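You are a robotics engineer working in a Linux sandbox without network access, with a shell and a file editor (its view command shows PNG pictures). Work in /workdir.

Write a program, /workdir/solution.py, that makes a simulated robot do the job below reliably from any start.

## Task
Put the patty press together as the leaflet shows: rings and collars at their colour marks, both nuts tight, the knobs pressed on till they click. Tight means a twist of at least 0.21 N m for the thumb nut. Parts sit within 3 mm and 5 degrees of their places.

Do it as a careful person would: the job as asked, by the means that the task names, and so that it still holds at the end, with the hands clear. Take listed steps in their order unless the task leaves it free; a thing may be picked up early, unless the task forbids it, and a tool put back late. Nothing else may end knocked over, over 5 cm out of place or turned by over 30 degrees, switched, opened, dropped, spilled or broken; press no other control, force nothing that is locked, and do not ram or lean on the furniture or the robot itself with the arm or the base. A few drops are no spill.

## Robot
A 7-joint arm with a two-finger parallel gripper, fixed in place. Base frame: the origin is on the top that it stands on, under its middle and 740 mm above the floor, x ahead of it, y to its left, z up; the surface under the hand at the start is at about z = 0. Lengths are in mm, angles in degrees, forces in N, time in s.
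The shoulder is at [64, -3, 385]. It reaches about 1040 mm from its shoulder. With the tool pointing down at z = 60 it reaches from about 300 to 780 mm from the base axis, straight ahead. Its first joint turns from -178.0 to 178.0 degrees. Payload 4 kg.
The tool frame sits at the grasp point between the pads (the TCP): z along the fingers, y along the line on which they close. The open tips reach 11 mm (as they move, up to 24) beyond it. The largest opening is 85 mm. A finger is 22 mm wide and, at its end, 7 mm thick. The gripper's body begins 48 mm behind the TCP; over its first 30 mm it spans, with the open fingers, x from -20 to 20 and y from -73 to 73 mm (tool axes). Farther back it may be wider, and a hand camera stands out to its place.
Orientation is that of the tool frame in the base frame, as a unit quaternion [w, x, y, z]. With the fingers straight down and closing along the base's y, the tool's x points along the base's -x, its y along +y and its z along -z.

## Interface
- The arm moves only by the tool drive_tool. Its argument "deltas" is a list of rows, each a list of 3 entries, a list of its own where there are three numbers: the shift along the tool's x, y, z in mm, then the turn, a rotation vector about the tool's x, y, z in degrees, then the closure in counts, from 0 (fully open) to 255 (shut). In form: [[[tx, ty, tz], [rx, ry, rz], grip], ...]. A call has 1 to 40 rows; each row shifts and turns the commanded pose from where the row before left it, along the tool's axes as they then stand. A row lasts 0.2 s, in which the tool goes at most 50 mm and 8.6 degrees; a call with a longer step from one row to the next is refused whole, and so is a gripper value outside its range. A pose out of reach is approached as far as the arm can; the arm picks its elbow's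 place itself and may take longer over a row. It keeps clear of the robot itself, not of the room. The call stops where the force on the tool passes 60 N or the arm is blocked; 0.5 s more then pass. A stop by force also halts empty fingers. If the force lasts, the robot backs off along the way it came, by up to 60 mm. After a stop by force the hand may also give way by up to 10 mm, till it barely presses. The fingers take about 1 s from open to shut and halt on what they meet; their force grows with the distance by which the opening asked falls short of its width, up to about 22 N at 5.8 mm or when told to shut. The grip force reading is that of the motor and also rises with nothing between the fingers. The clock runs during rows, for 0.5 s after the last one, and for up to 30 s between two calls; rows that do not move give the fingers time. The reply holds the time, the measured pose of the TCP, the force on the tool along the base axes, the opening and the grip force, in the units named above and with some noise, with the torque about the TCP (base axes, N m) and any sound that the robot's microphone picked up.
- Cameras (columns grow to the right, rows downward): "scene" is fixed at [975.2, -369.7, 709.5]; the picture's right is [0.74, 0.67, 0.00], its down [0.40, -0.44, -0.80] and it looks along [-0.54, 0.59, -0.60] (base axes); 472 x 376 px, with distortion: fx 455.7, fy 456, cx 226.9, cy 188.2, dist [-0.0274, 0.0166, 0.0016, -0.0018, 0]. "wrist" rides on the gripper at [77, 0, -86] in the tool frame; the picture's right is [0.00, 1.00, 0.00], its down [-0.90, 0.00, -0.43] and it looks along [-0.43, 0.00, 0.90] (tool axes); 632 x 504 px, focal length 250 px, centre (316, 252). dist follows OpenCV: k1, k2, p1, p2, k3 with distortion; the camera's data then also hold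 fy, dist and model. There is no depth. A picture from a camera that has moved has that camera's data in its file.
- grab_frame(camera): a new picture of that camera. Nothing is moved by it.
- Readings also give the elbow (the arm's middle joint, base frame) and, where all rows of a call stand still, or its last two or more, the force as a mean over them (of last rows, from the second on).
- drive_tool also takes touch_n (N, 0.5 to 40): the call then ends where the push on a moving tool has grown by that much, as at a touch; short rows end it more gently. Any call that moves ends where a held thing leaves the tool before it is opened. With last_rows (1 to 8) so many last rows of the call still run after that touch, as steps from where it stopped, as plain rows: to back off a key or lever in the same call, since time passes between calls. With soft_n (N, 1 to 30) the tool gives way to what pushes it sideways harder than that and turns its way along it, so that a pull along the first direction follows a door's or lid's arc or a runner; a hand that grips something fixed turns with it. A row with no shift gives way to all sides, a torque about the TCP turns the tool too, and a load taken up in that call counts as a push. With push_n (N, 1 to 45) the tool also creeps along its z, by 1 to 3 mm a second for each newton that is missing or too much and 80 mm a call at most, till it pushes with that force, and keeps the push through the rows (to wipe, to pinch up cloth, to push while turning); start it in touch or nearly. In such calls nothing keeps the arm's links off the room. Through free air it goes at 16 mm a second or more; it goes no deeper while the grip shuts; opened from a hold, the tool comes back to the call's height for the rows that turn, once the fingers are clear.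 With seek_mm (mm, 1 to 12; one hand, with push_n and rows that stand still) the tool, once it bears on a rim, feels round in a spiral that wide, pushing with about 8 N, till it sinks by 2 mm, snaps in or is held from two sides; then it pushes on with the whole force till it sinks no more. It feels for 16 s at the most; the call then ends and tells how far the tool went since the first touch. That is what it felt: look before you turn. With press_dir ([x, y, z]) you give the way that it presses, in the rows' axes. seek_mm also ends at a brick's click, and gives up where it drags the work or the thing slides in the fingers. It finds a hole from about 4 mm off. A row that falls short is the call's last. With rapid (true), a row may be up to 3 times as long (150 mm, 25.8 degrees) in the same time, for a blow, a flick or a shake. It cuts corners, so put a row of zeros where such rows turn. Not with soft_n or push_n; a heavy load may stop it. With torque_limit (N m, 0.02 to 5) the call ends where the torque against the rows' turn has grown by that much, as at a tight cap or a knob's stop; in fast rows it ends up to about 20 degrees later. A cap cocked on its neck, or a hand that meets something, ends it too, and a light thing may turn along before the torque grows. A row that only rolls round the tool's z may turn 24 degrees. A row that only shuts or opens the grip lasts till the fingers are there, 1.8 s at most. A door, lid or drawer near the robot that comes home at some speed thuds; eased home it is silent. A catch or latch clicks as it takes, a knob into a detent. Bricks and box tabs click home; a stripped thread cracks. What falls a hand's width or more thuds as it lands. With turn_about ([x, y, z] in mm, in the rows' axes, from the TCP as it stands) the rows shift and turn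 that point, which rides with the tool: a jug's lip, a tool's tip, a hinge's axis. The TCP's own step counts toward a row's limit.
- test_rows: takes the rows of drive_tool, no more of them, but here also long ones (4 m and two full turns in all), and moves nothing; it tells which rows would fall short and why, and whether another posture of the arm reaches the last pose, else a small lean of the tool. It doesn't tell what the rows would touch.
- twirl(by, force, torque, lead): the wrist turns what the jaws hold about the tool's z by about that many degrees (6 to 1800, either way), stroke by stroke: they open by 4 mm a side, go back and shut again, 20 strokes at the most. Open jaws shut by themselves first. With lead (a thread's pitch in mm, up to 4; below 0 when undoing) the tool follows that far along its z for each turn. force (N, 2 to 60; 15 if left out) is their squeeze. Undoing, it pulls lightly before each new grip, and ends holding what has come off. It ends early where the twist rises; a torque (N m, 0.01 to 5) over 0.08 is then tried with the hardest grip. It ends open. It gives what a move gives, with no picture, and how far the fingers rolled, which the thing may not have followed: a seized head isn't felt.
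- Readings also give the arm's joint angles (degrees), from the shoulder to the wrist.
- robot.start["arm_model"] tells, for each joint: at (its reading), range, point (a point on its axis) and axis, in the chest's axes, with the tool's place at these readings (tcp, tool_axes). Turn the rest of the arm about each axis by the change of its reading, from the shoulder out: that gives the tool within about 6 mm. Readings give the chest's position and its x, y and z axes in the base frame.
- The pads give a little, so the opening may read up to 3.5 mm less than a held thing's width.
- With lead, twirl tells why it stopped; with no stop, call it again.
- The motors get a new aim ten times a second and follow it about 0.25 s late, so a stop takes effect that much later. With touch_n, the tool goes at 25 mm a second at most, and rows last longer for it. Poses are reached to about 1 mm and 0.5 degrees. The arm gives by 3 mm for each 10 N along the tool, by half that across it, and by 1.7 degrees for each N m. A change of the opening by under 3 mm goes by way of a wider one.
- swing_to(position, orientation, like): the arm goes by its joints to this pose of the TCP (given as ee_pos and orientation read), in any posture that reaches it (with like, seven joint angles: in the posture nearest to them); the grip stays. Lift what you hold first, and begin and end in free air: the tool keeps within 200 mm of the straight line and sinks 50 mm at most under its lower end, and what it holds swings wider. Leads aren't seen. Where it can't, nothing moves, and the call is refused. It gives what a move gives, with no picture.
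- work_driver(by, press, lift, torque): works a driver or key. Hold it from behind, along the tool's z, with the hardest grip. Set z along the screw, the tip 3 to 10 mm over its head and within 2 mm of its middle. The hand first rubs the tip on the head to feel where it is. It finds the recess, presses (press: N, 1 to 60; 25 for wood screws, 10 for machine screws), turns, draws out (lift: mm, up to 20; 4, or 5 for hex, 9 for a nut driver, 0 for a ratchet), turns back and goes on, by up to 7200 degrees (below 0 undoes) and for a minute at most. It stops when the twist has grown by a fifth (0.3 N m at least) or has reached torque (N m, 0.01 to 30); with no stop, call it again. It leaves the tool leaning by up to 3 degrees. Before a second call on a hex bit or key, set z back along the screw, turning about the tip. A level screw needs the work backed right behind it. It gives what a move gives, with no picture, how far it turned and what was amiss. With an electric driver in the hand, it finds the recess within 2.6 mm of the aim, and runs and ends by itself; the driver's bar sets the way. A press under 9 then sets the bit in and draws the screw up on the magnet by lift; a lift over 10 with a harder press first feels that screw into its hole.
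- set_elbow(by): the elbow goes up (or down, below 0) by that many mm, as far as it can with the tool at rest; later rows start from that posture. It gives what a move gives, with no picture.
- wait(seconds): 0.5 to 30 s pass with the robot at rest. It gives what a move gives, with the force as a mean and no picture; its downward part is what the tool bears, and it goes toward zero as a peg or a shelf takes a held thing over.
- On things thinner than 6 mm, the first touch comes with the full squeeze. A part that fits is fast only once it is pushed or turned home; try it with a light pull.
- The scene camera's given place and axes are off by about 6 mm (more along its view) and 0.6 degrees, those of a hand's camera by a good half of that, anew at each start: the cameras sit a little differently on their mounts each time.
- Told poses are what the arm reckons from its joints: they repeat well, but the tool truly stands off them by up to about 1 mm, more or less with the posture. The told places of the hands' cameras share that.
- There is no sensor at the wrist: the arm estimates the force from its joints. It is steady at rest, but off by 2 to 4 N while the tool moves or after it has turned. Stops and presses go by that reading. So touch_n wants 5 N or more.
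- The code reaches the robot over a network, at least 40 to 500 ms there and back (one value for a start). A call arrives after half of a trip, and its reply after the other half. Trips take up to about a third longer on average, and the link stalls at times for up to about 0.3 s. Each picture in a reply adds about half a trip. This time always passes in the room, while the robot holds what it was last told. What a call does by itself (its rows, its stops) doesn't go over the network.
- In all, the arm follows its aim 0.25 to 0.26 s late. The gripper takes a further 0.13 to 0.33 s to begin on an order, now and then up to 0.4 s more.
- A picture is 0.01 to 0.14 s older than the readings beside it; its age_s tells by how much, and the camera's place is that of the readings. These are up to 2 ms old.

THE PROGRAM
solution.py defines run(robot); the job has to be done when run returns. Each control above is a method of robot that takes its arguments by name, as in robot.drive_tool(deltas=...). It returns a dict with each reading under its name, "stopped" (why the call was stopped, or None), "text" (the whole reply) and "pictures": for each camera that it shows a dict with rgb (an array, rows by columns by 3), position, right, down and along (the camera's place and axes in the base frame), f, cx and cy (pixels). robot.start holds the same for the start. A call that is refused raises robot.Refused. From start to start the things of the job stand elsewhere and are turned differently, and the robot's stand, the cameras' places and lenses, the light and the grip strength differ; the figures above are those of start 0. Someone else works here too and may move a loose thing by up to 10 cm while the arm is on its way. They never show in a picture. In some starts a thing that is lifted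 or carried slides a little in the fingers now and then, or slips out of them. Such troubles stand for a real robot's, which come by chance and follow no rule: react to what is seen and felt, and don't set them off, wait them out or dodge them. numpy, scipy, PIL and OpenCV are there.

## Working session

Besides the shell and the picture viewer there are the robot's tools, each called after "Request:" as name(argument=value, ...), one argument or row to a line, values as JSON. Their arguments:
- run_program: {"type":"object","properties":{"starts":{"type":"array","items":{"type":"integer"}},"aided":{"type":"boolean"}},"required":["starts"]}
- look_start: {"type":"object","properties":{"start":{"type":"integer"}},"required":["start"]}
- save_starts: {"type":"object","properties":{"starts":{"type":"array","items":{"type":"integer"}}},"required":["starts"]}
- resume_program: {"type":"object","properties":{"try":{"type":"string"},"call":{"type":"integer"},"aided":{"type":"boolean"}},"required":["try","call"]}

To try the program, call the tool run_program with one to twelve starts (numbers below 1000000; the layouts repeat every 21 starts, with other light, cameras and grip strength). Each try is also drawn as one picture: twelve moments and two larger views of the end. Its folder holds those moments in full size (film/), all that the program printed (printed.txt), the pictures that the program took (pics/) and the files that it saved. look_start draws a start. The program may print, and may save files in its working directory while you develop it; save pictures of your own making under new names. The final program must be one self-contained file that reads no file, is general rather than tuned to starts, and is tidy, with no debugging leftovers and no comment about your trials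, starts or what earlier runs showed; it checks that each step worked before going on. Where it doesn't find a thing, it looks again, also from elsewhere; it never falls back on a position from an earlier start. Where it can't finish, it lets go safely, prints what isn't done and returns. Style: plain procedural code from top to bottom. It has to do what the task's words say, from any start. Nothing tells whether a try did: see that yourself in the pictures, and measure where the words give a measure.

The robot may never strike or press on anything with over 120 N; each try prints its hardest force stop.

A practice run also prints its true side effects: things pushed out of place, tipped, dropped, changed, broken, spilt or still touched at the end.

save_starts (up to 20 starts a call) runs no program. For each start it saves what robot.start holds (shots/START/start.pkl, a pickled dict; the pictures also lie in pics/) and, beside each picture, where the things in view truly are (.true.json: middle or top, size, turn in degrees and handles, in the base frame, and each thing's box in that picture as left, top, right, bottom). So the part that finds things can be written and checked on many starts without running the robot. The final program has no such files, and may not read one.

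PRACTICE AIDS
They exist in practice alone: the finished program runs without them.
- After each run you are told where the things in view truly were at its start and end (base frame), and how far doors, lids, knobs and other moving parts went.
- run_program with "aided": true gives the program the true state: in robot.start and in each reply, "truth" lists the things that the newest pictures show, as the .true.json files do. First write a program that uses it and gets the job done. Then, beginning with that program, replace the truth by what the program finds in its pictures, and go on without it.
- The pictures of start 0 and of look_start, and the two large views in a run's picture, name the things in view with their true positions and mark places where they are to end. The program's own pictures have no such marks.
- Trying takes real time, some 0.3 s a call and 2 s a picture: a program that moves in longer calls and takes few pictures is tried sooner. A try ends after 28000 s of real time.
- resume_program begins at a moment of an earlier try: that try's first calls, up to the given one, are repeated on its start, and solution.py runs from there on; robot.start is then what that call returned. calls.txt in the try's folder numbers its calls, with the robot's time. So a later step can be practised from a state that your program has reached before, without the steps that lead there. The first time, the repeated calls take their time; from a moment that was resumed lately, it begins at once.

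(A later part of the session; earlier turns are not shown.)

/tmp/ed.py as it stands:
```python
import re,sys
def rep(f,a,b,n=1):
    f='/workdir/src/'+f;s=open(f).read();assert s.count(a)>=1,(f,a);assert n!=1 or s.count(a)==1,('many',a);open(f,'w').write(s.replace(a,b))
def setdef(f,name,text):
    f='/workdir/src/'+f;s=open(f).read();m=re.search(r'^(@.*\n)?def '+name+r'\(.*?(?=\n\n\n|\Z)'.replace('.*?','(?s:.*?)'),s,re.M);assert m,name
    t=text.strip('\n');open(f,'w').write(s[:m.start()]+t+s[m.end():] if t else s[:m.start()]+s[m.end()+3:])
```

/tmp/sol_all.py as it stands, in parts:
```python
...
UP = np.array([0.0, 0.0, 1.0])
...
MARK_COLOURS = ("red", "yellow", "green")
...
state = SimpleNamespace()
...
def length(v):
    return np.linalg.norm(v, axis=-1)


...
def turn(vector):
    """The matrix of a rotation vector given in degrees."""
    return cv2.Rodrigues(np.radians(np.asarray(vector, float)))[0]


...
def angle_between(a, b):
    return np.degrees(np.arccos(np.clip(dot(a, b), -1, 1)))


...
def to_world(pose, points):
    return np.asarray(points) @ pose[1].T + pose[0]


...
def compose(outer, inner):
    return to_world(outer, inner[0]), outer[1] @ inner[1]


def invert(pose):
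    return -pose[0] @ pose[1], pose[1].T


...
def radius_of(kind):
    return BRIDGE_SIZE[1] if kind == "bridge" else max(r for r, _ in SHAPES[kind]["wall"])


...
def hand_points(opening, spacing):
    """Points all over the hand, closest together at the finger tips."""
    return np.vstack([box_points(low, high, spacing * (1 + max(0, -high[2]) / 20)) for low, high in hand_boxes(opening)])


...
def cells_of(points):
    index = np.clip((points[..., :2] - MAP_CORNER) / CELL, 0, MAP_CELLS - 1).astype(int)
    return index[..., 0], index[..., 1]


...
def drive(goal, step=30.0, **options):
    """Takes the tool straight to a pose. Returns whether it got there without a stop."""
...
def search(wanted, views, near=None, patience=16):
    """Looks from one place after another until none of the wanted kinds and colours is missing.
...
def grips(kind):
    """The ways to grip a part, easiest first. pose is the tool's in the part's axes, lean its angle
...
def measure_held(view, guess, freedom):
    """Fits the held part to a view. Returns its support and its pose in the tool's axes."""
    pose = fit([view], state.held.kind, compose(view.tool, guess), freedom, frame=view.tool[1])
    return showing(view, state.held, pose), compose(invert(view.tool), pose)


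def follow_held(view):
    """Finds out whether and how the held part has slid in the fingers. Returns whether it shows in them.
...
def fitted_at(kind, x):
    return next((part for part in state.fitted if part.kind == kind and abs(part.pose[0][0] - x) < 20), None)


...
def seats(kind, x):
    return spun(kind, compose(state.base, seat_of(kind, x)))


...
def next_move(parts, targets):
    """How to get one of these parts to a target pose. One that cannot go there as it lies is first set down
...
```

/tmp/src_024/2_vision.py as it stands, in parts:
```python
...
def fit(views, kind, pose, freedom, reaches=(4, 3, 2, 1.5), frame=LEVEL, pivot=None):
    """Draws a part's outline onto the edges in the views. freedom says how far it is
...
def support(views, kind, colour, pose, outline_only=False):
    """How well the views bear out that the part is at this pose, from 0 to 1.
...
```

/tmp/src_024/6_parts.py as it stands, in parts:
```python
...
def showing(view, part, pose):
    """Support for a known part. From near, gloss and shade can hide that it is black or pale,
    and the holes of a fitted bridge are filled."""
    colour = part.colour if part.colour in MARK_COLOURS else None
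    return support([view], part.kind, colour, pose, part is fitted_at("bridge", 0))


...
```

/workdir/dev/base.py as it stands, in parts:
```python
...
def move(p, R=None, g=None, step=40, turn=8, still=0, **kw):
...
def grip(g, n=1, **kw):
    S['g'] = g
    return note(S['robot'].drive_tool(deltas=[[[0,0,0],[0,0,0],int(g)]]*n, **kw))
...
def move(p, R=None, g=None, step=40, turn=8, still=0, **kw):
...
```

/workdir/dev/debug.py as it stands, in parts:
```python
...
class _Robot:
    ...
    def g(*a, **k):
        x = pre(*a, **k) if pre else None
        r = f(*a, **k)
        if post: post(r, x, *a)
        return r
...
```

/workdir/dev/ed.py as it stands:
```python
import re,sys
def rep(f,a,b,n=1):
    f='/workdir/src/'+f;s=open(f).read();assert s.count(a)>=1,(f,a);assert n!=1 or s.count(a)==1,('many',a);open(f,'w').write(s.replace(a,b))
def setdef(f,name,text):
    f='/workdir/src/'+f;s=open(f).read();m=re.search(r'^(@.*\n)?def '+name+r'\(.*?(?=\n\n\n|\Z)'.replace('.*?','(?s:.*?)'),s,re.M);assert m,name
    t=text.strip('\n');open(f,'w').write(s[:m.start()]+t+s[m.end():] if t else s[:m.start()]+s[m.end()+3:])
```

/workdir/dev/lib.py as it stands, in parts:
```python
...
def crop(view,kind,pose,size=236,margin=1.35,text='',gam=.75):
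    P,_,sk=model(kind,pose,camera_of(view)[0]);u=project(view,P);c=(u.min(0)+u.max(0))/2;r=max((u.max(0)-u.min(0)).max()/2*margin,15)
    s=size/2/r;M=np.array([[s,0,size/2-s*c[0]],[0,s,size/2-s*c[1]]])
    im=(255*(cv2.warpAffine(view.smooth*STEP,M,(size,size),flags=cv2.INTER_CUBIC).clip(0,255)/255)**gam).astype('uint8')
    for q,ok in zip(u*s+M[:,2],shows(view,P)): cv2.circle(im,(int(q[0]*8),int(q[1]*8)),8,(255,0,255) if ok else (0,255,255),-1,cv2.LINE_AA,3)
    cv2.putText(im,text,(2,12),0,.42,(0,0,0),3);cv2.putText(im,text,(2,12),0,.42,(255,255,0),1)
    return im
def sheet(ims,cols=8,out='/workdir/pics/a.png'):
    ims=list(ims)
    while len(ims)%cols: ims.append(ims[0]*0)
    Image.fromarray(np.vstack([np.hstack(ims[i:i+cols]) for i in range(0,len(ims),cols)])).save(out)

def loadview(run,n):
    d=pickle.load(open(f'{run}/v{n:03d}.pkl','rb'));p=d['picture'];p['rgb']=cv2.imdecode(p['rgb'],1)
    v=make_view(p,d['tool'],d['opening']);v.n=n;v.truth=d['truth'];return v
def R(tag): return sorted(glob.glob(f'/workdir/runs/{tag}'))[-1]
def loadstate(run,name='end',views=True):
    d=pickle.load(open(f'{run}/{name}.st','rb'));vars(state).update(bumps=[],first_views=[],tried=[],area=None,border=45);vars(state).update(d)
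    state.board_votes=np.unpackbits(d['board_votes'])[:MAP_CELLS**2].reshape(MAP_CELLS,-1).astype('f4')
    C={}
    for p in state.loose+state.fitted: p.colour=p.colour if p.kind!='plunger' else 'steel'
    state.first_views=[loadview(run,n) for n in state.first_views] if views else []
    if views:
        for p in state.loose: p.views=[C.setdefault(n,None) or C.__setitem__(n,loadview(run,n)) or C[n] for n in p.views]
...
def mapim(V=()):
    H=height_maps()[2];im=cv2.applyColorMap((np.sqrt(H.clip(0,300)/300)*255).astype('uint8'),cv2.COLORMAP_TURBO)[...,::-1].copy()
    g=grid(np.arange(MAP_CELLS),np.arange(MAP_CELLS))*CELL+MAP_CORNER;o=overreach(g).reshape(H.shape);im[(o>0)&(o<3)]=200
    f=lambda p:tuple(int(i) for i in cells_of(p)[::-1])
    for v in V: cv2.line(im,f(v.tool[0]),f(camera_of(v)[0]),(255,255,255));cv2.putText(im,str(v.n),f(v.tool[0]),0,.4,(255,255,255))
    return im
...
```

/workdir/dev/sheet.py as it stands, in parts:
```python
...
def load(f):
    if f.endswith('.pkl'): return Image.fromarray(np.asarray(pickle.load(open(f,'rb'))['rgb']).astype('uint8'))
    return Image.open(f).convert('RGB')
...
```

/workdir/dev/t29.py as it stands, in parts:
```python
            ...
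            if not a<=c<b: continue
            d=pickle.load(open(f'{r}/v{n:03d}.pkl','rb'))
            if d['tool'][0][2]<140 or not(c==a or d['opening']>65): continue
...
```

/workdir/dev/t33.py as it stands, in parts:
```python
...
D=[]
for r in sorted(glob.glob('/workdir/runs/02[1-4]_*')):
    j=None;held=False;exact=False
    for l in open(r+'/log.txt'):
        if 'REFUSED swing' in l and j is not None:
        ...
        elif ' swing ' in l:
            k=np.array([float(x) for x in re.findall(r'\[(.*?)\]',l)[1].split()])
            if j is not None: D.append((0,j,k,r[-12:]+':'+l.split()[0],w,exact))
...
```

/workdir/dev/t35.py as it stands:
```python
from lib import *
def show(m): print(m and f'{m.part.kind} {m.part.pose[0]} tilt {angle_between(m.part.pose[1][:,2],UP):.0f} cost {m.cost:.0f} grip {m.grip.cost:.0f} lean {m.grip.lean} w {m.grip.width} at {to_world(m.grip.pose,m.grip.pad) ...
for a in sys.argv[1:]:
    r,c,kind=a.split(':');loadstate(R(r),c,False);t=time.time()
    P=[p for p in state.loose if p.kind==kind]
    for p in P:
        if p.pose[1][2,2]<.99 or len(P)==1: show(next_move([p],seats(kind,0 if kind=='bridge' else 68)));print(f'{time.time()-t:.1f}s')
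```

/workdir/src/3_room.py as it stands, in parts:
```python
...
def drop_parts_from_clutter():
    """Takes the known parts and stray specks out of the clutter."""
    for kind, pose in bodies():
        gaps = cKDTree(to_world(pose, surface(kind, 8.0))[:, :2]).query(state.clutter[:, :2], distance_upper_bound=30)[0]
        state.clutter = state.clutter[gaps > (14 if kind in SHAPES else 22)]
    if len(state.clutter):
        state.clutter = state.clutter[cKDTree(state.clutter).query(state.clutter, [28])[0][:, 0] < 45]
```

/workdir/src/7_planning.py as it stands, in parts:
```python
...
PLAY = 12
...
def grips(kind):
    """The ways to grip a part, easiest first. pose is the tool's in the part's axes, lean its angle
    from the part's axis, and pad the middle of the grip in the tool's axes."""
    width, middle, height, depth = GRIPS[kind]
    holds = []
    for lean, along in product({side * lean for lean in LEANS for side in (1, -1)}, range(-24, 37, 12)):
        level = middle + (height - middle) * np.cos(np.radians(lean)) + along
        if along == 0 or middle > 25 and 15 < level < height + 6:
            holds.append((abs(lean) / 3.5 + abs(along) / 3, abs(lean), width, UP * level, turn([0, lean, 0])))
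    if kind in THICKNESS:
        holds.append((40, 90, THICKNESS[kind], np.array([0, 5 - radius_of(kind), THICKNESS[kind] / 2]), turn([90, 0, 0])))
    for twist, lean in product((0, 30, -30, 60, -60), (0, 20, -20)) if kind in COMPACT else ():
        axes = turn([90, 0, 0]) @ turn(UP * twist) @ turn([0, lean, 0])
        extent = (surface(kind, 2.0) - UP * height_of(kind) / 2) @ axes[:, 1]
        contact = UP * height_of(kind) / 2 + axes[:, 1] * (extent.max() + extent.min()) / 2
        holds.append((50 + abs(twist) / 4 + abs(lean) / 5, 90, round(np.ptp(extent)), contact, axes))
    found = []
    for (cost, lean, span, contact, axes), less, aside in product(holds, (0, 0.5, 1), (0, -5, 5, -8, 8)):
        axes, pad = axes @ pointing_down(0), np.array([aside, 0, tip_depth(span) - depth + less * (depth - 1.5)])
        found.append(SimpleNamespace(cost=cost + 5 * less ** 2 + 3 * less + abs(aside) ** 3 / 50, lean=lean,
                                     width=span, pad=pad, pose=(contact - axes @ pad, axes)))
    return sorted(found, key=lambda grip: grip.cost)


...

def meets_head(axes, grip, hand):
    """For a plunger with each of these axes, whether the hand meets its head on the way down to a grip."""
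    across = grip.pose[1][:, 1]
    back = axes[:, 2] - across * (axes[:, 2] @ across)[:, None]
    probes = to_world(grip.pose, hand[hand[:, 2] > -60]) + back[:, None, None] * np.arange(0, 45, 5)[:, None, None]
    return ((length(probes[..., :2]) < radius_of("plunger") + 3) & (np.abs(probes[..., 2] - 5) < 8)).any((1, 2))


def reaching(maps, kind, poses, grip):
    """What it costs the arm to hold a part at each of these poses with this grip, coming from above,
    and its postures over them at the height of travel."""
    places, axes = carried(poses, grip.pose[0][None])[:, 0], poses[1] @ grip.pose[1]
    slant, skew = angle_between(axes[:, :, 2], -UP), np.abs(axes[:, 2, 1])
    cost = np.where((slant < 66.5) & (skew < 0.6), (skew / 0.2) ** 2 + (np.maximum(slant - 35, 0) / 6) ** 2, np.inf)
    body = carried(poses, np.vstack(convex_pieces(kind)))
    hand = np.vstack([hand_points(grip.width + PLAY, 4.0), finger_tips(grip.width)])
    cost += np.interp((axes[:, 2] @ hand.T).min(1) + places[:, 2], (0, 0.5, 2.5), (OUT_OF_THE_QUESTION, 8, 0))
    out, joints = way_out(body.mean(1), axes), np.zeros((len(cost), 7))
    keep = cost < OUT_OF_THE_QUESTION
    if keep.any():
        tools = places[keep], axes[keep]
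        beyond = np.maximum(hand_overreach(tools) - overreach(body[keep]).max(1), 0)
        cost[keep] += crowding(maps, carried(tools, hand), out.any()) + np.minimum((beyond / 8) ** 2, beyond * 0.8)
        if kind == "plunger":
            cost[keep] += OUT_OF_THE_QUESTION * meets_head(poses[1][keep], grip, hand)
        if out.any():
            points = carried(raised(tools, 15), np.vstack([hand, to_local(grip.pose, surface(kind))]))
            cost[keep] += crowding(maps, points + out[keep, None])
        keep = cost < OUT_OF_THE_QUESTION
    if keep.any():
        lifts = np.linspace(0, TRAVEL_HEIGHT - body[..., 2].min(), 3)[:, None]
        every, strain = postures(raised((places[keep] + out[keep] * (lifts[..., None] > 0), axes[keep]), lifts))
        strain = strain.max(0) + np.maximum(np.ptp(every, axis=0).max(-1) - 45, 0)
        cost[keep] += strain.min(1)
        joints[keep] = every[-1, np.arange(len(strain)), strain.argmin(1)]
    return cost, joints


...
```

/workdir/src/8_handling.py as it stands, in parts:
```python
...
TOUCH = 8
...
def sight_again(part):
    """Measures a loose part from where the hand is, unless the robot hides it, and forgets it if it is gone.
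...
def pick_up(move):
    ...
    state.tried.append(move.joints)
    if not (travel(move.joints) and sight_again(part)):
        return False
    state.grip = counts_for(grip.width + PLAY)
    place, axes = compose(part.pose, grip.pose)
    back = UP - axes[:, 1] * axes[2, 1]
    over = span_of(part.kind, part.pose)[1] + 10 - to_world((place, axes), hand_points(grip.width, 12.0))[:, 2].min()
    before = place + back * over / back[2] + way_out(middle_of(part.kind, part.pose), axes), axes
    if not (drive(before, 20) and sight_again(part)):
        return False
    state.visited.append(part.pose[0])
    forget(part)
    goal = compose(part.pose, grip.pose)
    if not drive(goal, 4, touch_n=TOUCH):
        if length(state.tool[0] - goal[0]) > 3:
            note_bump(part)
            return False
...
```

```bash
cd /workdir/dev; python - <<'E'
from ed import *
setdef('7_planning.py','meets_head','''def meets_head(axes, grip):
    """For a plunger with each of these axes, whether the fingers meet its head on the way down to a grip."""
    hand, across = hand_points(grip.width + PLAY, 4.0), grip.pose[1][:, 1]
    back = axes[:, 2] - across * (axes[:, 2] @ across)[:, None]
    probes = to_world(grip.pose, hand[hand[:, 2] > -60]) + back[:, None, None] * np.arange(0, 45, 5)[:, None, None]
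    return ((length(probes[..., :2]) < radius_of("plunger") + 3) & (np.abs(probes[..., 2] - 5) < 8)).any((1, 2))''')
rep('7_planning.py',"meets_head(poses[1][keep], grip, hand)","meets_head(poses[1][keep], grip)")
E
cat > t36.py <<'E'
from lib import *
ims=[]
for a in sys.argv[1:]:
    r,c,kind=a.split(':');loadstate(R(r),c,False)
    p=[p for p in state.loose if p.kind==kind][-1];i,j=cells_of(p.pose[0]);print(p.pose)
    im=mapim()[i-90:i+90,j-90:j+90];ims.append(cv2.resize(im,None,fx=3,fy=3,interpolation=0))
sheet(ims,len(ims))
E
python t36.py 024_start122:c496:knob 024_start123:c779:knob 024_start113:end:bridge
```

```text
(array([331.7 , 466.63,  15.23]), array([[-0.01,  0.74, -0.67],
       [ 0.  , -0.67, -0.74],
       [-1.  , -0.01,  0.01]]))
(array([382.56, 417.58,  15.27]), array([[-0.05, -0.47,  0.88],
       [-0.  ,  0.88,  0.47],
       [-1.  ,  0.02, -0.04]]))
(array([634.93, 374.78,  18.26]), array([[-0.31, -0.93,  0.19],
       [ 0.95, -0.31, -0.  ],
       [ 0.07,  0.18,  0.98]]))
```

View /workdir/pics/a.png

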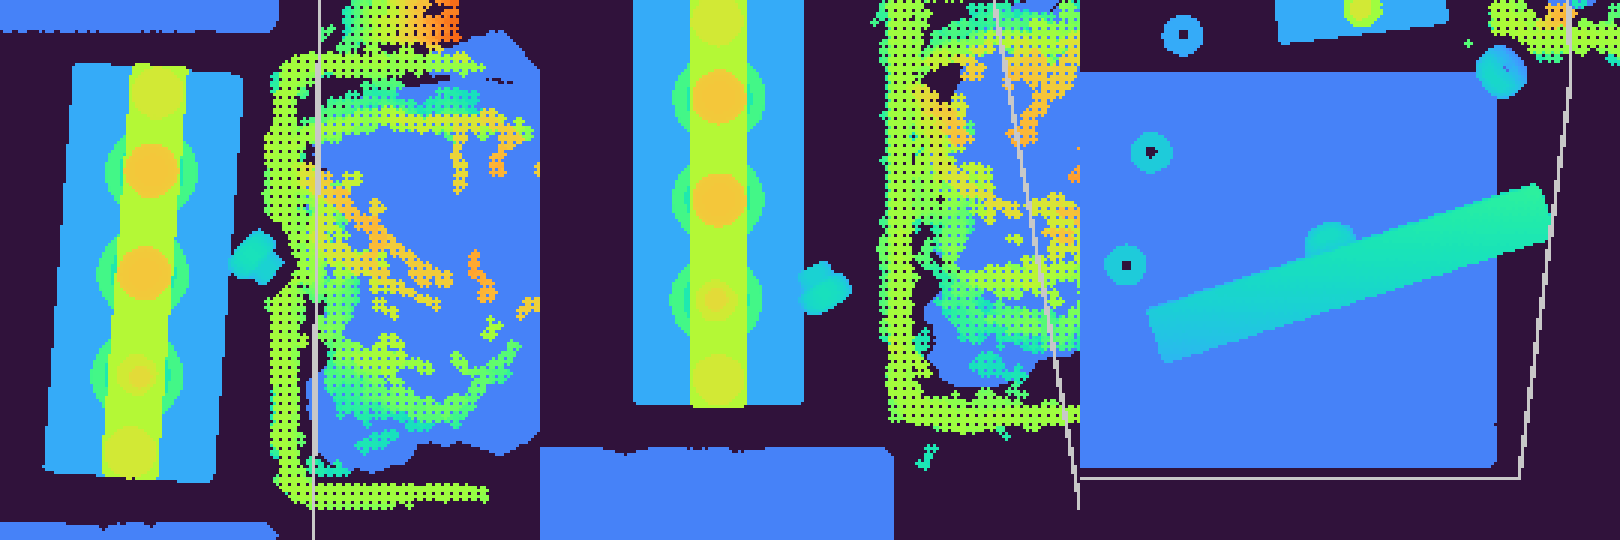

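```bash
cd /workdir/dev; python - <<'E'
from ed import *
rep('7_planning.py','''UP * level, turn([0, lean, 0])))
''','''UP * level, turn([0, lean, 0])))
        elif kind == "bridge" and along > 20:
            holds.append((abs(lean) / 3.5 + along, abs(lean), width, np.array([along, 0, middle]), turn([0, lean, 0])))
''')
rep('3_room.py','''[0][:, 0] < 45]
''','''[0][:, 0] < 45]


def thin_clutter():
    """Takes the blurred fringe off the clutter."""
    if len(state.clutter) > 100:
        nearest = cKDTree(state.clutter).query(state.clutter, 100)[1]
        state.clutter = np.unique(np.round(state.clutter[nearest].mean(1) / 3) * 3, axis=0)
''')
E
cat > t37.py <<'E'
from t35 import *
loadstate(R('024_start122'),'c496',False);p=[p for p in state.loose if p.kind=='knob'][-1];i,j=cells_of(p.pose[0]);ims=[]
for k in range(3):
    t=time.time();print(len(state.clutter));thin_clutter();print(time.time()-t);show(next_move([p],seats('knob',68)))
    ims.append(cv2.resize(mapim()[i-90:i+90,j-90:j+90],None,fx=2,fy=2,interpolation=0))
sheet(ims,3)
E
python t37.py 024_start113:end:bridge
```

```text
bridge [634.93 374.78  18.26] tilt 11 cost 40 grip 31 lean 24 w 32 at [24.  0.  5.] to 0 [ 22.  76.  -0.  21. -28.  91. -94.]
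0.4s
14893
0.2973618507385254
None
6024
0.09744381904602051
None
2905
0.04610919952392578
None
```

View /workdir/pics/a.png

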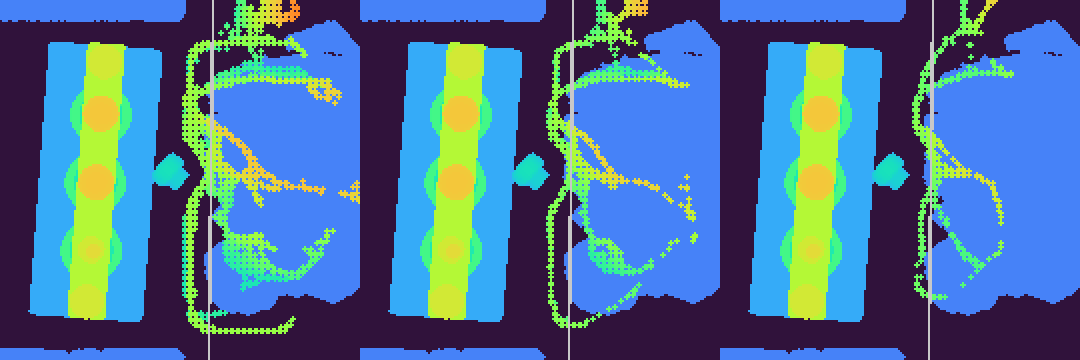

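```bash
cd /workdir/dev; python - <<'E'
from ed import *
setdef('3_room.py','thin_clutter','')
rep('8_handling.py',"    if not (drive(before, 20) and sight_again(part)):","    care = dict(touch_n=2 * TOUCH) if move.cost > 50 else {}\n    if not (drive(before, 20, **care) and sight_again(part)):")
E
tail -5 ../src/3_room.py | cat -A | cut -c1-60; cd ..; ./lg.sh 024_start108 258 304 150 | grep -v "drive\|base"; cd dev; python at.py 024_start108:268 024_start108:271 024_start108:273 024_start108:302
```

```text
        state.clutter = state.clutter[gaps > (14 if kind in 
    if len(state.clutter):$
        state.clutter = state.clutter[cKDTree(state.clutter)
$
$
427/258 searched [] nut [576.5 474.4 5.5] t38.0 s0.59 plunger [442.8 55.4 0] t0.0 s0.63
427/258 !! search0
431/259 swing [380 254 211] [10 35 -16 107 -19 48 -72] dq 1 w 70.5
431/260 undisturbed True 1
431/260 pick plunger [442.8 55.4 0] t0.0 s0.63 cost 3 lean 0 w 10 to [402.4 354.2 25] 0.0
436/261 swing [443 56 228] [24 25 22 114 -13 44 -148] dq 0 w 70.5
436/262 sight True plunger [443.6 55.5 0] t0.0 s0.55 d [0.8 0.1 0]
438/264 sight True plunger [443.2 55.4 0] t0.0 s0.56 d [-0.4 -0.1 0]
447/269 swing [404 354 228] [47 35 2 92 -1 52 -126] dq 1 w 9.6
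447/270 held True plunger [-0.1 0.3 79.1] t177.4 s0.35 was 0.57 d [0.1 0 -3.1]
447/270 !! slid plunger [0.1 0 -3.1]
449/272 held False plunger [-0 0.2 79.2] t177.4 s0.29 was 0.35 d [0.1 -0.1 0]
449/272 !! insertfail
449/272 foot [403.6 354.3 55.7] 0.2
453/274 swing [371 223 224] [38 25 2 112 1 45 -142] dq 1 w 9.6
453/275 held False plunger [0.4 0.3 79.2] t177.4 s0.29 was 0.29 d [0.5 0.1 -0]
459/278 !! setdown True
463/283 searched [] nut [576.5 474.4 5.5] t38.0 s0.59 plunger [370.7 221.9 -0] t0.0 s0.54
463/283 !! search0
467/284 swing [402 286 234] [36 23 -1 116 -10 28 -136] dq 1 w 69.9
467/285 undisturbed True 1
467/285 pick plunger [370.7 221.9 -0] t0.0 s0.54 cost 5 lean 0 w 10 to [402.8 353.8 25] 0.0
469/286 swing [371 222 227] [52 25 23 114 -14 43 -156] dq 0 w 69.9
469/287 sight True plunger [371 222.2 -0] t0.0 s0.46 d [0.3 0.3 0]
471/289 sight True plunger [370.6 222.1 -0] t0.0 s0.55 d [-0.4 -0.1 -0]
479/294 swing [403 355 228] [47 36 1 92 -1 53 -135] dq 1 w 9.6
479/295 held True plunger [0.7 0.5 78.1] t174.0 s0.41 was 0.53 d [0 0.3 -4.2]
479/295 !! slid plunger [0 0.3 -4.2]
481/296 swing [402 363 222] [51 39 2 87 4 59 -133] dq 1 w 9.6
481/297 held True plunger [0.8 0.5 78.1] t174.0 s0.41 was 0.41 d [0.1 0 0]
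483/299 held False plunger [-4.2 0.6 84] t159.0 s0.26 was 0.41 d [-5.1 0.1 5.9]
483/299 !! slid plunger [-5.1 0.1 5.9]
483/299 !! insertfail
483/299 foot [402.7 358.2 48.5] 14.8
486/301 swing [364 246 225] [53 33 2 103 19 59 -139] dq 1 w 9.6
486/302 held False plunger [-4.5 0.5 84] t159.0 s0.26 was 0.26 d [-0.2 -0 -0]
```

View /workdir/pics/a.png

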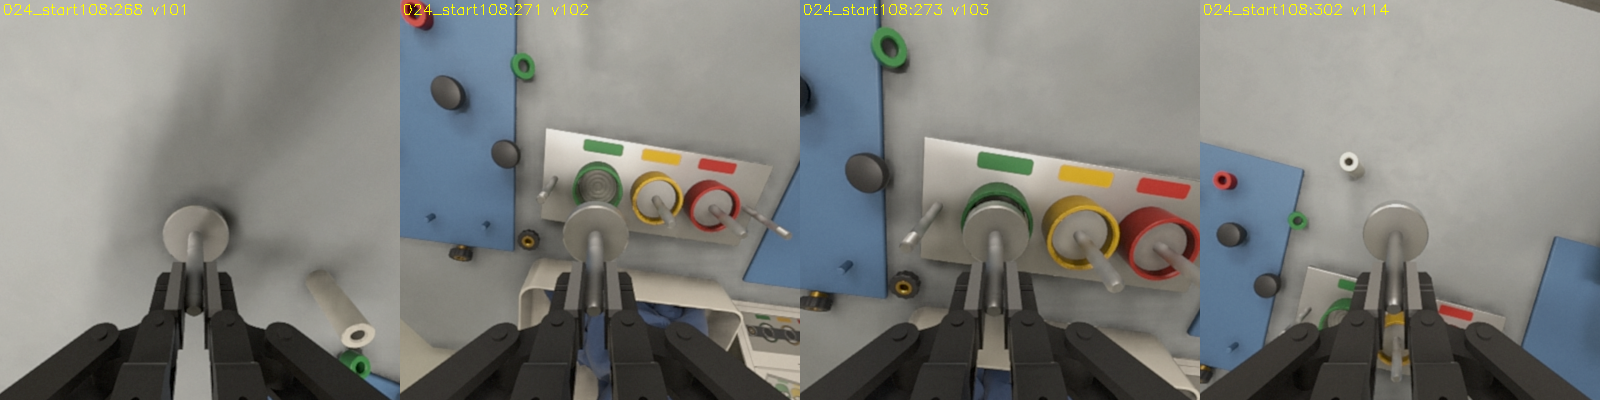

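```bash
cd /workdir; cat src/2_vision.py; cd dev; cat > t38.py <<'E'
from lib import *
r=R('024_start108');loadstate(r,'end',False);ims=[]
for n in (101,102,103,110,111,113,114):
    v=loadview(r,n);pose=compose(v.tool,(np.array([0.,.3,82.2]),np.diag([1.,-1,-1])))
    p=fit([v],'plunger',pose,[1,.3,0,0,0,.3],frame=v.tool[1])
    ims.append(crop(v,'plunger',p,400,1.2,text=f"{n} {support([v],'plunger',None,p):.2f}"))
sheet(ims,4)
E
python t38.py
```

```text
# ---------------------------------------------------------------- pictures

TINTS = ("red", "yellow", "green", "blue", "black", "pale", "steel")

# Views keep their images as whole numbers, in these fractions of a unit.
STEP = np.float32(0.01)


def camera_axes(picture):
    u, _, v = np.linalg.svd(np.array([picture["right"], picture["down"], picture["along"]], float).T)
    return u @ v


def colour_masks(rgb):
    """Which pixels have which tints, a bit for each, with the colour cast taken out."""
    sample = rgb[::4, ::4].reshape(-1, 3)
    grey = sample[(sample.min(1) > 0.72 * sample.max(1)) & (sample.min(1) > 60) & (sample.max(1) < 245)]
    white = np.median(grey, 0) if len(grey) > 100 else np.full(3, 150, np.float32)
    r, g, b = np.moveaxis((rgb + 4) / (white + 4), -1, 0)
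    most, least = np.maximum(np.maximum(r, g), b), np.minimum(np.minimum(r, g), b)
    masks = dict(red=(r > 1.45 * g) & (r > 1.4 * b) & (g - b < 0.35 * (r - b)),
                 yellow=(r > 1.35 * b) & (g - b > 0.45 * (r - b)) & (g < 1.12 * r),
                 green=(g > 1.2 * r) & (g > 1.1 * b),
                 blue=(b > 1.35 * r) & (b > 1.08 * g) & (b - r > 0.1),
                 black=(most < 0.75) & (most - least < 0.16),
                 pale=(most > 0.3) & (least > 0.7 * most))
    masks["black"] |= cv2.dilate(masks["black"].astype(np.uint8), np.ones((7, 7))).astype(bool) & masks["yellow"]
    masks["steel"] = masks["pale"] | masks["blue"] & (least > 0.5 * most)
    return sum(masks[name].astype(np.uint8) << bit for bit, name in enumerate(TINTS))


def edge_field(smooth):
    """Edge direction at twice its angle, with a strength that levels off at 1,
    and the squared contrast of an edge that just stands out from the grain."""
    gx, gy = cv2.Scharr(smooth, -1, 1, 0) / 32, cv2.Scharr(smooth, -1, 0, 1) / 32
    field = np.dstack([(gx * gx - gy * gy).sum(2), 2 * (gx * gy).sum(2)])
    power = (gx * gx + gy * gy).sum(2)
    faint = 7 + 3 * np.median(power)
    floor = 1.3 * faint + 0.15 * cv2.dilate(power, np.ones((5, 5)))
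    return cv2.GaussianBlur(field / (power + floor)[..., None], (0, 0), 0.8), faint


def make_view(picture, tool=None, opening=85.0):
    """A picture made ready for measuring. A wrist picture comes with the tool's pose."""
    smooth = cv2.GaussianBlur(np.asarray(picture["rgb"], np.float32), (0, 0), 0.6)
    field, faint = edge_field(smooth)
    view = SimpleNamespace(smooth=np.round(smooth / STEP).astype(np.int16), field=np.round(field / STEP).astype(np.int16),
                           faint=faint, colours=colour_masks(smooth), clear=np.zeros(smooth.shape[:2], np.uint8),
                           tool=tool, told=(np.array(picture["position"], float), camera_axes(picture)),
                           focal=picture["f"], centre=np.array([picture["cx"], picture["cy"]], float))
    view.clear[4:-4, 4:-4] = 1
    if tool is None:
        return view
    return hiding(view, [to_world(tool, grid(*box.T)) for box in hand_boxes(opening)[:7]])


def camera_of(view):
    return view.told if view.tool is None else compose(view.tool, state.mount)


def project(view, points):
    local = to_local(camera_of(view), points)
    return local[..., :2] / np.maximum(local[..., 2:], 1) * view.focal + view.centre


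def rays_of(view, pixels):
    flat = (np.asarray(pixels, float) - view.centre) / view.focal
    return np.concatenate([flat, np.ones_like(flat[..., :1])], -1) @ camera_of(view)[1].T


def on_level(view, pixels, z):
    eye, rays = camera_of(view)[0], rays_of(view, pixels)
    return eye + rays * (z - eye[2]) / np.minimum(rays[..., 2:], -1e-3)


def sample(image, pixels, how=cv2.INTER_LINEAR):
    """The image's values at any array of pixels; zero outside it."""
    count = pixels.size // 2
    padded = np.zeros((count // 256 + 1, 256, 2), np.float32)
    padded.reshape(-1, 2)[:count] = pixels.reshape(-1, 2)
    values = cv2.remap(image, padded, None, how).reshape((-1,) + image.shape[2:])
    return values[:count].reshape(pixels.shape[:-1] + image.shape[2:])


def shows(view, points):
    return sample(view.clear, project(view, points), cv2.INTER_NEAREST) > 0


def tinted(view, colour):
    """The pixels that show this colour."""
    return cv2.min(view.colours & (1 << TINTS.index(colour)), view.clear)


def hiding(view, bodies):
    """The view without the pixels that these convex bodies cover."""
    clear = view.clear.copy()
    for points in bodies:
        hull = cv2.convexHull(np.clip(project(view, points), -3000, 3000).astype(np.int32))
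        cv2.fillConvexPoly(clear, hull, 0)
        cv2.polylines(clear, [hull], True, 0, 3)
    return SimpleNamespace(**{**vars(view), "clear": clear})


# ---------------------------------------------------------------- fitting outlines

def outline_pixels(view, points, tangents):
    pixels = project(view, points)
    along = unit(project(view, points + 0.1 * tangents) - pixels)
    return pixels, np.stack([-along[..., 1], along[..., 0]], -1)


def doubled(normals):
    """Directions at twice their angle, to be held against a view's edge field."""
    x, y = normals.T
    return np.c_[x * x - y * y, 2 * x * y].astype(np.float32) * STEP


def nearest_edges(view, kind, pose, reach):
    """For each edge point that shows: the point, how its picture moves across the edge for
    each mm that it moves, the offset in pixels to the nearest like edge, and that edge's weight."""
    eye, axes = camera_of(view)
    points, tangents, _ = model(kind, pose, eye)
    keep = shows(view, points)
    points = points[keep]
    if not len(points):
        return points, points, np.zeros(0), np.zeros(0)
    pixels, normals = outline_pixels(view, points, tangents[keep])
    steps = np.arange(-reach - 1.5, reach + 1.6, 0.5)
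    line = pixels[:, None] + steps[:, None] * normals[:, None]
    side = (normals[:, ::-1] * [1, -1])[:, None]
    left, mid, right = (sample(view.smooth, line + s * side, cv2.INTER_CUBIC) * STEP for s in (-1, 0, 1))
    profile = (left + 2 * mid + right) / 4
    across = length(profile[:, 2:] - profile[:, :-2])
    a, b, c = across[:, :-2], across[:, 1:-1], across[:, 2:]
    peak = (b > a) & (b >= c) & (b > length(right - left)[:, 2:-2] * 0.9)
    weight = peak * b * b / (b * b + view.faint + 0.1 * b.max(1, keepdims=True) ** 2)
    offset = steps[2:-2] + 0.25 * (a - c) / np.minimum(a - 2 * b + c, -1e-6) * peak
    best = np.arange(len(points)), (weight * np.exp(-0.7 * (offset / reach) ** 2)).argmax(1)
    local = to_local((eye, axes), points)
    slope = np.c_[normals, -dot(normals, local[:, :2]) / local[:, 2]] * view.focal / local[:, 2:]
    return points, slope @ axes.T, offset[best], weight[best]


def robust_solve(matrix, offsets, weights, scale, prior, pull):
    """Least squares that discounts outliers; prior is the weight that draws the step to pull."""
    step = np.zeros(matrix.shape[1])
    for width in (3, 1.5, 1, 1):
        w = weights / (1 + ((offsets - matrix @ step) / (width * scale)) ** 2) ** 2
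        step = np.linalg.solve(matrix.T @ (matrix * w[:, None]) + np.diag(prior),
                               matrix.T @ (w * offsets) + prior * pull)
    return step


def nudged(pose, pivot, step):
    """The pose shifted by step[:3] and turned about the pivot by step[3:]."""
    rotation = turn(step[3:])
    return pivot + step[:3] + rotation @ (pose[0] - pivot), rotation @ pose[1]


def motion_rows(points, slopes, pivot):
    return np.c_[slopes, np.radians(np.cross(points - pivot, slopes))]


def fit(views, kind, pose, freedom, reaches=(4, 3, 2, 1.5), frame=LEVEL, pivot=None):
    """Draws a part's outline onto the edges in the views. freedom says how far it is
    likely to be off along and about the axes of frame."""
    prior = 1 / np.maximum(np.array(freedom, float), 1e-3) ** 2
    basis = np.kron(np.eye(2), frame)
    total = np.zeros(6)
    for reach in reaches:
        about = middle_of(kind, pose) if pivot is None else pivot
        points, slopes, offsets, weights = map(np.concatenate, zip(*[nearest_edges(v, kind, pose, reach) for v in views]))
        step = robust_solve(motion_rows(points, slopes, about) @ basis, offsets, weights, reach / 2, prior, -total)
        pose, total = nudged(pose, about, basis @ step), total + step
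    return pose


def support(views, kind, colour, pose, outline_only=False):
    """How well the views bear out that the part is at this pose, from 0 to 1.
    A stem, a brass core and the bridge's holes have to show on their own, unless the bridge is on its side."""
    edge = tint = count = 0.0
    cores = []
    for view in views:
        points, _, offsets, weights = nearest_edges(view, kind, pose, 1.5)
        every, _, skin = model(kind, pose, camera_of(view)[0])
        skin = skin[shows(view, skin)]
        if len(points) and (len(skin) or not colour):
            share, hits = len(points) / len(every), weights * np.exp(-(offsets / 1.1) ** 2)
            edge += share * hits.mean()
            tint += share * (np.mean(sample(tinted(view, colour), project(view, skin))) if colour else 1)
            count += share
            core = hits[length(to_local(pose, points) * [kind in SHAPES, 1, 0]) < 8]
            cores += [core.mean()] if len(core) > len(every) / 8 else []
    edge /= max(count, 0.3)
    if kind == "bridge" and abs(pose[1][2, 2]) < 0.5:
        edge *= 0.75
    elif kind in ("bridge", *LOOKALIKES.values()) and not outline_only:
        edge = min(edge, 1.05 * np.mean(sorted(cores)[len(cores) // 2:] or [0]))
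    return edge * np.interp(tint / max(count, 1e-6), (0.8, 0.98) if kind == "sleeve" else (0, 0.75), (0, 1))


def shifted_pixels(pixels, moves):
    return (np.tile(moves.astype(np.float32), len(pixels)) + pixels.astype(np.float32).ravel()).reshape(len(moves), -1, 2)


def match(view, kind, colour, pose, shifts):
    """A quick score for the part at each of many small shifts from a pose."""
    points, tangents, skin = model(kind, pose, camera_of(view)[0])
    thin = 1 + len(points) // 70
    pixels, normals = outline_pixels(view, points[::thin], tangents[::thin])
    wanted, middle = doubled(normals), middle_of(kind, pose)
    moves = project(view, middle + shifts) - project(view, middle)
    edge = sample(view.field, shifted_pixels(pixels, moves)).reshape(len(shifts), -1) @ wanted.ravel() / len(pixels)
    tint = sample(tinted(view, colour), shifted_pixels(project(view, skin[::2]), moves)).mean(1)
    return edge * np.minimum(1, tint / 0.7)


def calibrate(views, things):
    """Finds how the wrist camera truly sits, from things seen in views from many sides.
    things lists (kind, pose, freedom); their bettered poses are returned."""
    poses = [pose for _, pose, _ in things]
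    prior = 1 / np.maximum(np.concatenate([[3, 3, 3, 0.4, 0.4, 0.4]] + [f for _, _, f in things]), 1e-3) ** 2
    for reach in (7, 5, 4, 3, 2, 1.5, 1.5):
        rows = []
        for view, (k, (kind, _, _)) in product(views, enumerate(things)):
            eye, axes = camera_of(view)
            points, slopes, offsets, weights = nearest_edges(view, kind, poses[k], reach)
            block = np.zeros((len(points), len(prior)))
            block[:, :6] = -motion_rows(points, slopes, eye) @ np.kron(np.eye(2), view.tool[1])
            block[:, 6 * k + 6:6 * k + 12] = motion_rows(points, slopes, poses[k][0])
            rows.append((block, offsets, weights))
        step = robust_solve(*map(np.concatenate, zip(*rows)), reach / 2, prior, 0)
        state.mount = nudged(state.mount, state.mount[0], step[:6])
        poses = [nudged(pose, pose[0], step[6 * k + 6:6 * k + 12]) for k, pose in enumerate(poses)]
    return poses
```

View /workdir/pics/a.png

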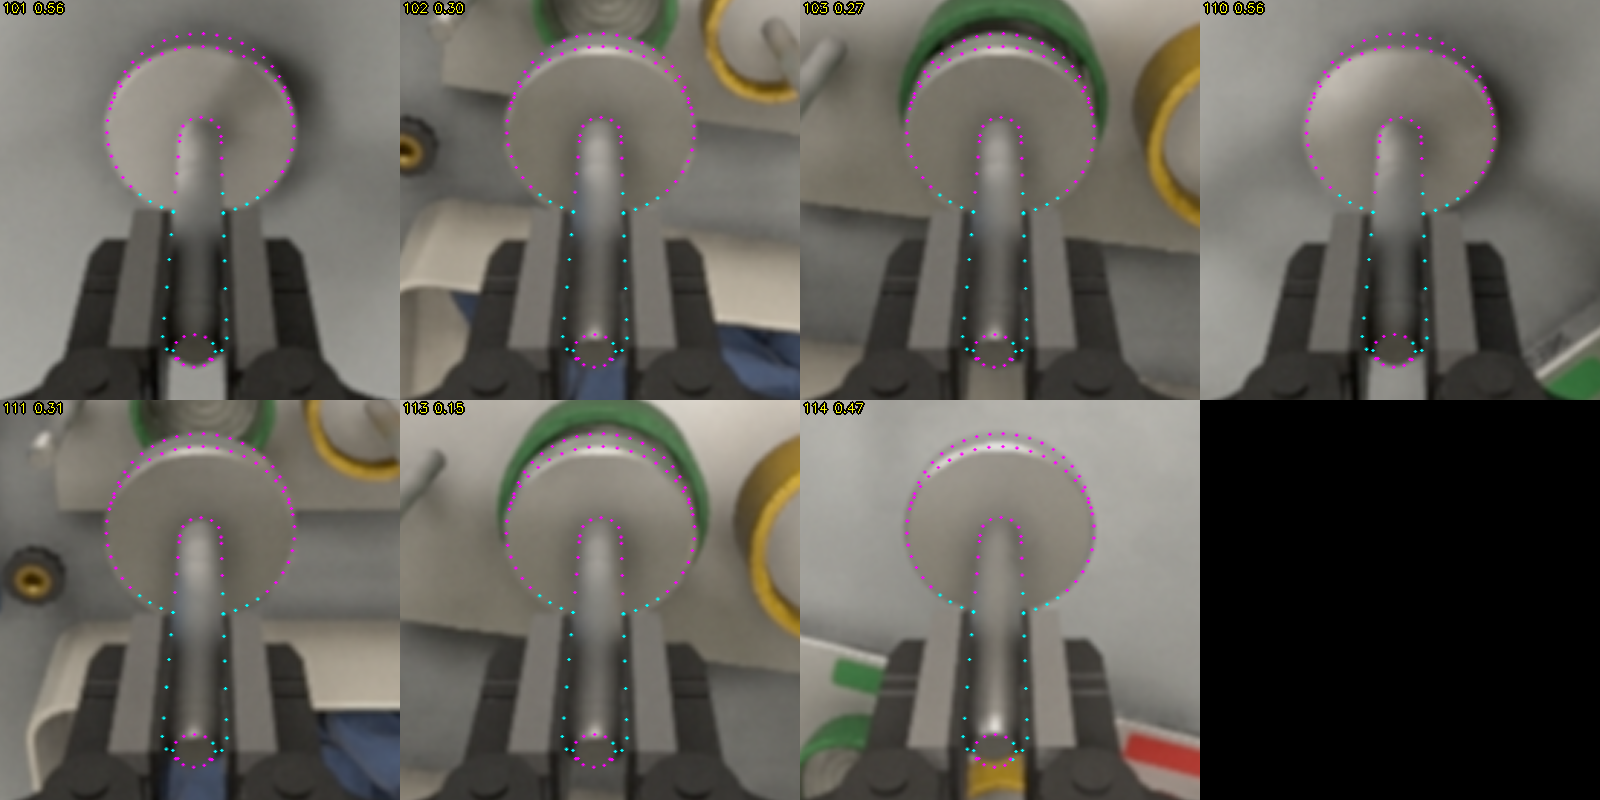

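```bash
cd /workdir/dev; python - <<'E'
from ed import *
setdef('6_parts.py','showing','''def showing(view, part, pose):
    """Support for a known part. From near, gloss and shade can hide that it is black or pale, and the stem
    of a held plunger. The holes of a fitted bridge are filled."""
    outline_only = part is (state.held if part.kind == "plunger" else fitted_at("bridge", 0))
    return support([view], part.kind, part.colour if part.colour in MARK_COLOURS else None, pose, outline_only)''')
E
cat > t39.py <<'E'
from lib import *
import re
for r in sorted(glob.glob('/workdir/runs/02[1-4]_*'))[int(sys.argv[1])::2]:
    try: loadstate(r,'end',False)
    except Exception: continue
    ph=0;sc=[]
    for l in open(r+'/log.txt'):
        if ' pick ' in l: ph=1 if ' pick plunger' in l and 'lean 0 ' in l and ' t0.0 ' in l else 0
        if ' look ' in l:
            n=int(l.split()[-1])
            if ph==1 and pickle.load(open(f'{r}/v{n:03d}.pkl','rb'))['opening']<12:
                v=loadview(r,n);g=grips('plunger')[0];p=state.held=SimpleNamespace(kind='plunger',colour='steel',grip=g,pose=invert(g.pose))
                p.score,p.pose=measure_held(v,p.pose,[2,.5,0,0,0,1]);ph=2
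        if ' held ' in l and ph==2:
            b=p.pose;ok=follow_held(loadview(r,n));d=p.pose[0]-b[0];old=np.array(re.findall(r'\[(.*?)\]',l)[1].split(),float);sc.append(p.score)
            if length(d)>1 or length(old)>1 or not ok: print(r[-12:],re.sub(' +',' ',l.strip()),'| new',ok,f't{angle_between(p.pose[1][:,2],UP):.1f} s{p.score:.2f}',d.round(1))
    print(r[-12:],len(sc),np.round(min(sc or [0]),2),end='; ')
E
(python t39.py 0 > /tmp/a0 2>&1 & python t39.py 1 > /tmp/a1 2>&1; wait); cat /tmp/a0 /tmp/a1 | sed 's/_start/:/g'
```

```text
021:105 4 0.64; 021:111 295/145 held True plunger [ 0.2 0.2 87.4] t179.3 s0.60 was 0.65 d [0. 0.2 4.7] | new True t180.0 s0.61 [0.  0.2 5. ]
021:111 6 0.6; 021:120 2 0.59; 021:122 4 0.65; 021:129 353/174 drive [159.8 427.8 209.1] F [-0.1 1.3 1.2] w 0.0 j [ 63. 143.] stopped in row 6: the held thing left the tool; the commanded pose is | new True t180.0 s0.57 [ 0.  0. -0.]
021:129 396/207 held True plunger [ 1.4 -0.1 87.7] t180.0 s0.52 was 0.61 d [-0.1 -0.2 5.3] | new True t174.0 s0.57 [0.1 0.  4.2]
021:129 7 0.52; 021:137 2 0.48; 022:107 4 0.59; 022:130 4 0.6; 022:132 298/173 held True plunger [ 0.2 0.1 87.2] t177.0 s0.53 was 0.55 d [-0. 0.2 4.9] | new True t177.0 s0.56 [-0.   0.1  5. ]
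022:132 336/192 held True plunger [ 0.4 -0. 83.2] t180.0 s0.43 was 0.45 d [ 0.1 -0.1 1.2] | new True t170.4 s0.57 [ 1.6  0.1 -1. ]
022:132 6 0.47; 022:134 321/182 held True plunger [-1.6 -0. 84. ] t180.0 s0.44 was 0.57 d [-1.5 0.3 1.5] | new True t180.0 s0.54 [0.1 0.1 1.4]
022:134 6 0.54; 022:137 2 0.51; 022:140 6 0.55; 023:105 4 0.68; 023:111 0 0; 023:117 315/190 held True plunger [-0.1 0.3 84.2] t180.0 s0.60 was 0.63 d [ 0.1 -0. 1.4] | new True t180.0 s0.66 [ 0.5 -0.  -0. ]
023:117 4 0.59; 023:130 572/280 held True plunger [-0.5 0. 84.8] t180.0 s0.53 was 0.34 d [0.1 0. 1.6] | new True t180.0 s0.47 [ 0.2 -0.   0. ]
023:130 574/282 held True plunger [-0.3 -0.1 84.6] t180.0 s0.57 was 0.53 d [ 0.2 -0.1 -0.2] | new True t180.0 s0.63 [0.1 0.  2.3]
023:130 2 0.47; 024:108 447/270 held True plunger [-0.1 0.3 79.1] t177.4 s0.35 was 0.57 d [ 0.1 0. -3.1] | new True t180.0 s0.53 [ 0.4  0.  -0. ]
024:108 479/295 held True plunger [ 0.7 0.5 78.1] t174.0 s0.41 was 0.53 d [ 0. 0.3 -4.2] | new True t180.0 s0.52 [ 0.2  0.  -0. ]
024:108 483/299 held False plunger [-4.2 0.6 84. ] t159.0 s0.26 was 0.41 d [-5.1 0.1 5.9] | new True t180.0 s0.52 [ 0.2 -0.  -0. ]
024:108 524/322 drive [372.6 213.9 216.9] F [ 0.4 -2. 0.4] w 0.0 j [34. 75.] stopped in row 6: the held thing left the tool; the commanded pose is | new True t180.0 s0.62 [-0.  0.  0.]
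024:108 15 0.48; 024:113 392/215 held True plunger [17.1 0. 80.7] t164.1 s0.61 was 0.56 d [17. -0.4 -1.9] | new True t158.4 s0.55 [18.8 -0.2 -6.7]
024:113 849/430 held True plunger [ 0.2 0.2 83.4] t180.0 s0.63 was 0.60 d [0.1 0.2 1.2] | new True t180.0 s0.64 [0.1 0.2 1.1]
024:113 6 0.52; 024:120 406/191 held True plunger [ 0.4 0.3 82.9] t180.0 s0.53 was 0.53 d [0.4 0. 0. ] | new True t180.0 s0.57 [0.1 0.1 1.3]
024:120 2 0.57; 024:123 6 0.53; 021:107 6 0.54; 021:115 6 0.57; 021:125 2 0.62; 021:130 352/166 held True plunger [ 0.8 0.3 85.2] t180.0 s0.57 was 0.58 d [0. 0. 2.8] | new True t179.7 s0.62 [ 0.  -0.   3.1]
021:130 2 0.57; 021:144 306/152 held True plunger [-0.3 0.1 81.4] t178.9 s0.59 was 0.60 d [ 0.1 -0. -1.9] | new True t180.0 s0.59 [ 0.4  0.1 -0. ]
021:144 331/167 held True plunger [ 0.6 -0.1 82.8] t180.0 s0.58 was 0.58 d [ 0.7 -0.1 -0. ] | new True t180.0 s0.59 [ 0.1 -0.1  1.3]
021:144 6 0.59; 022:121 2 0.58; 022:131 6 0.52; 022:133 4 0.57; 022:135 302/160 drive [408.6 234.1 213.5] F [-0.7 0.7 -0.7] w 0.0 j [ 35. -85.] stopped in row 6: the held thing left the tool; the commanded pose is | new True t180.0 s0.62 [ 0.  0. -0.]
022:135 3 0.55; 022:138 4 0.54; 022:148 4 0.56; 023:107 4 0.53; 023:114 4 0.66; 023:121 2 0.6; 023:131 2 0.53; 024:112 4 0.42; 024:116 2 0.62; 024:122 4 0.65; 024:125 379/187 drive [ 48.1 391.4 228.1] F [0.2 0.9 0.5] w 0.0 j [ 73. 143.] stopped in row 6: the held thing left the tool; the commanded pose is | new True t180.0 s0.58 [ 0.  0. -0.]
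024:125 891/383 held True plunger [-0.3 0.5 83.4] t180.0 s0.61 was 0.57 d [0.1 0.2 1.1] | new True t180.0 s0.61 [ 0.4  0.2 -0. ]
024:125 5 0.58; 
```

```bash
cd /workdir/dev; cat > t40.py <<'E'
import glob,re,numpy as np
out=[]
for r in sorted(glob.glob('/workdir/runs/02[0-4]_*')):
    ph=0;L=open(r+'/log.txt').read().split('\n')
    for i,l in enumerate(L):
        if ' pick ' in l: ph='lean 0 ' in l and ' t0.0 ' in l
        m=re.search(r' held (True|False) (\w+) .* t([\d.]+) s([\d.]+) was ([\d.]+)',l)
        if m and ph:
            d=np.array(re.findall(r'\[(.*?)\]',l)[1].split(),float)
            if np.linalg.norm(d)>2 or float(m.group(3))<177:
                nxt=next((x for x in L[i:i+25] if ' foot ' in x),'');bad=any('retry' in x or 'insertfail' in x for x in L[i:L.index(nxt,i) if nxt else i])
                out.append(f"{m.group(2)[:4]} {d[0]:.0f},{d[2]:.0f} r{180-float(m.group(3)):.0f}{'!' if bad else ''}");ph=0
print('; '.join(sorted(out)))
E
python t40.py
```

```text
brid -0,4 r1; coll -0,-2 r0; disc -5,-10 r32!; disc 0,2 r0; knob 0,3 r0; plun -0,5 r0; plun -0,5 r3; plun -2,2 r0; plun 0,-3 r3!; plun 0,-4 r6!; plun 0,3 r0; plun 0,5 r1; plun 0,6 r2; plun 17,-2 r16; ring -0,4 r0; slee -0,7 r1
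```

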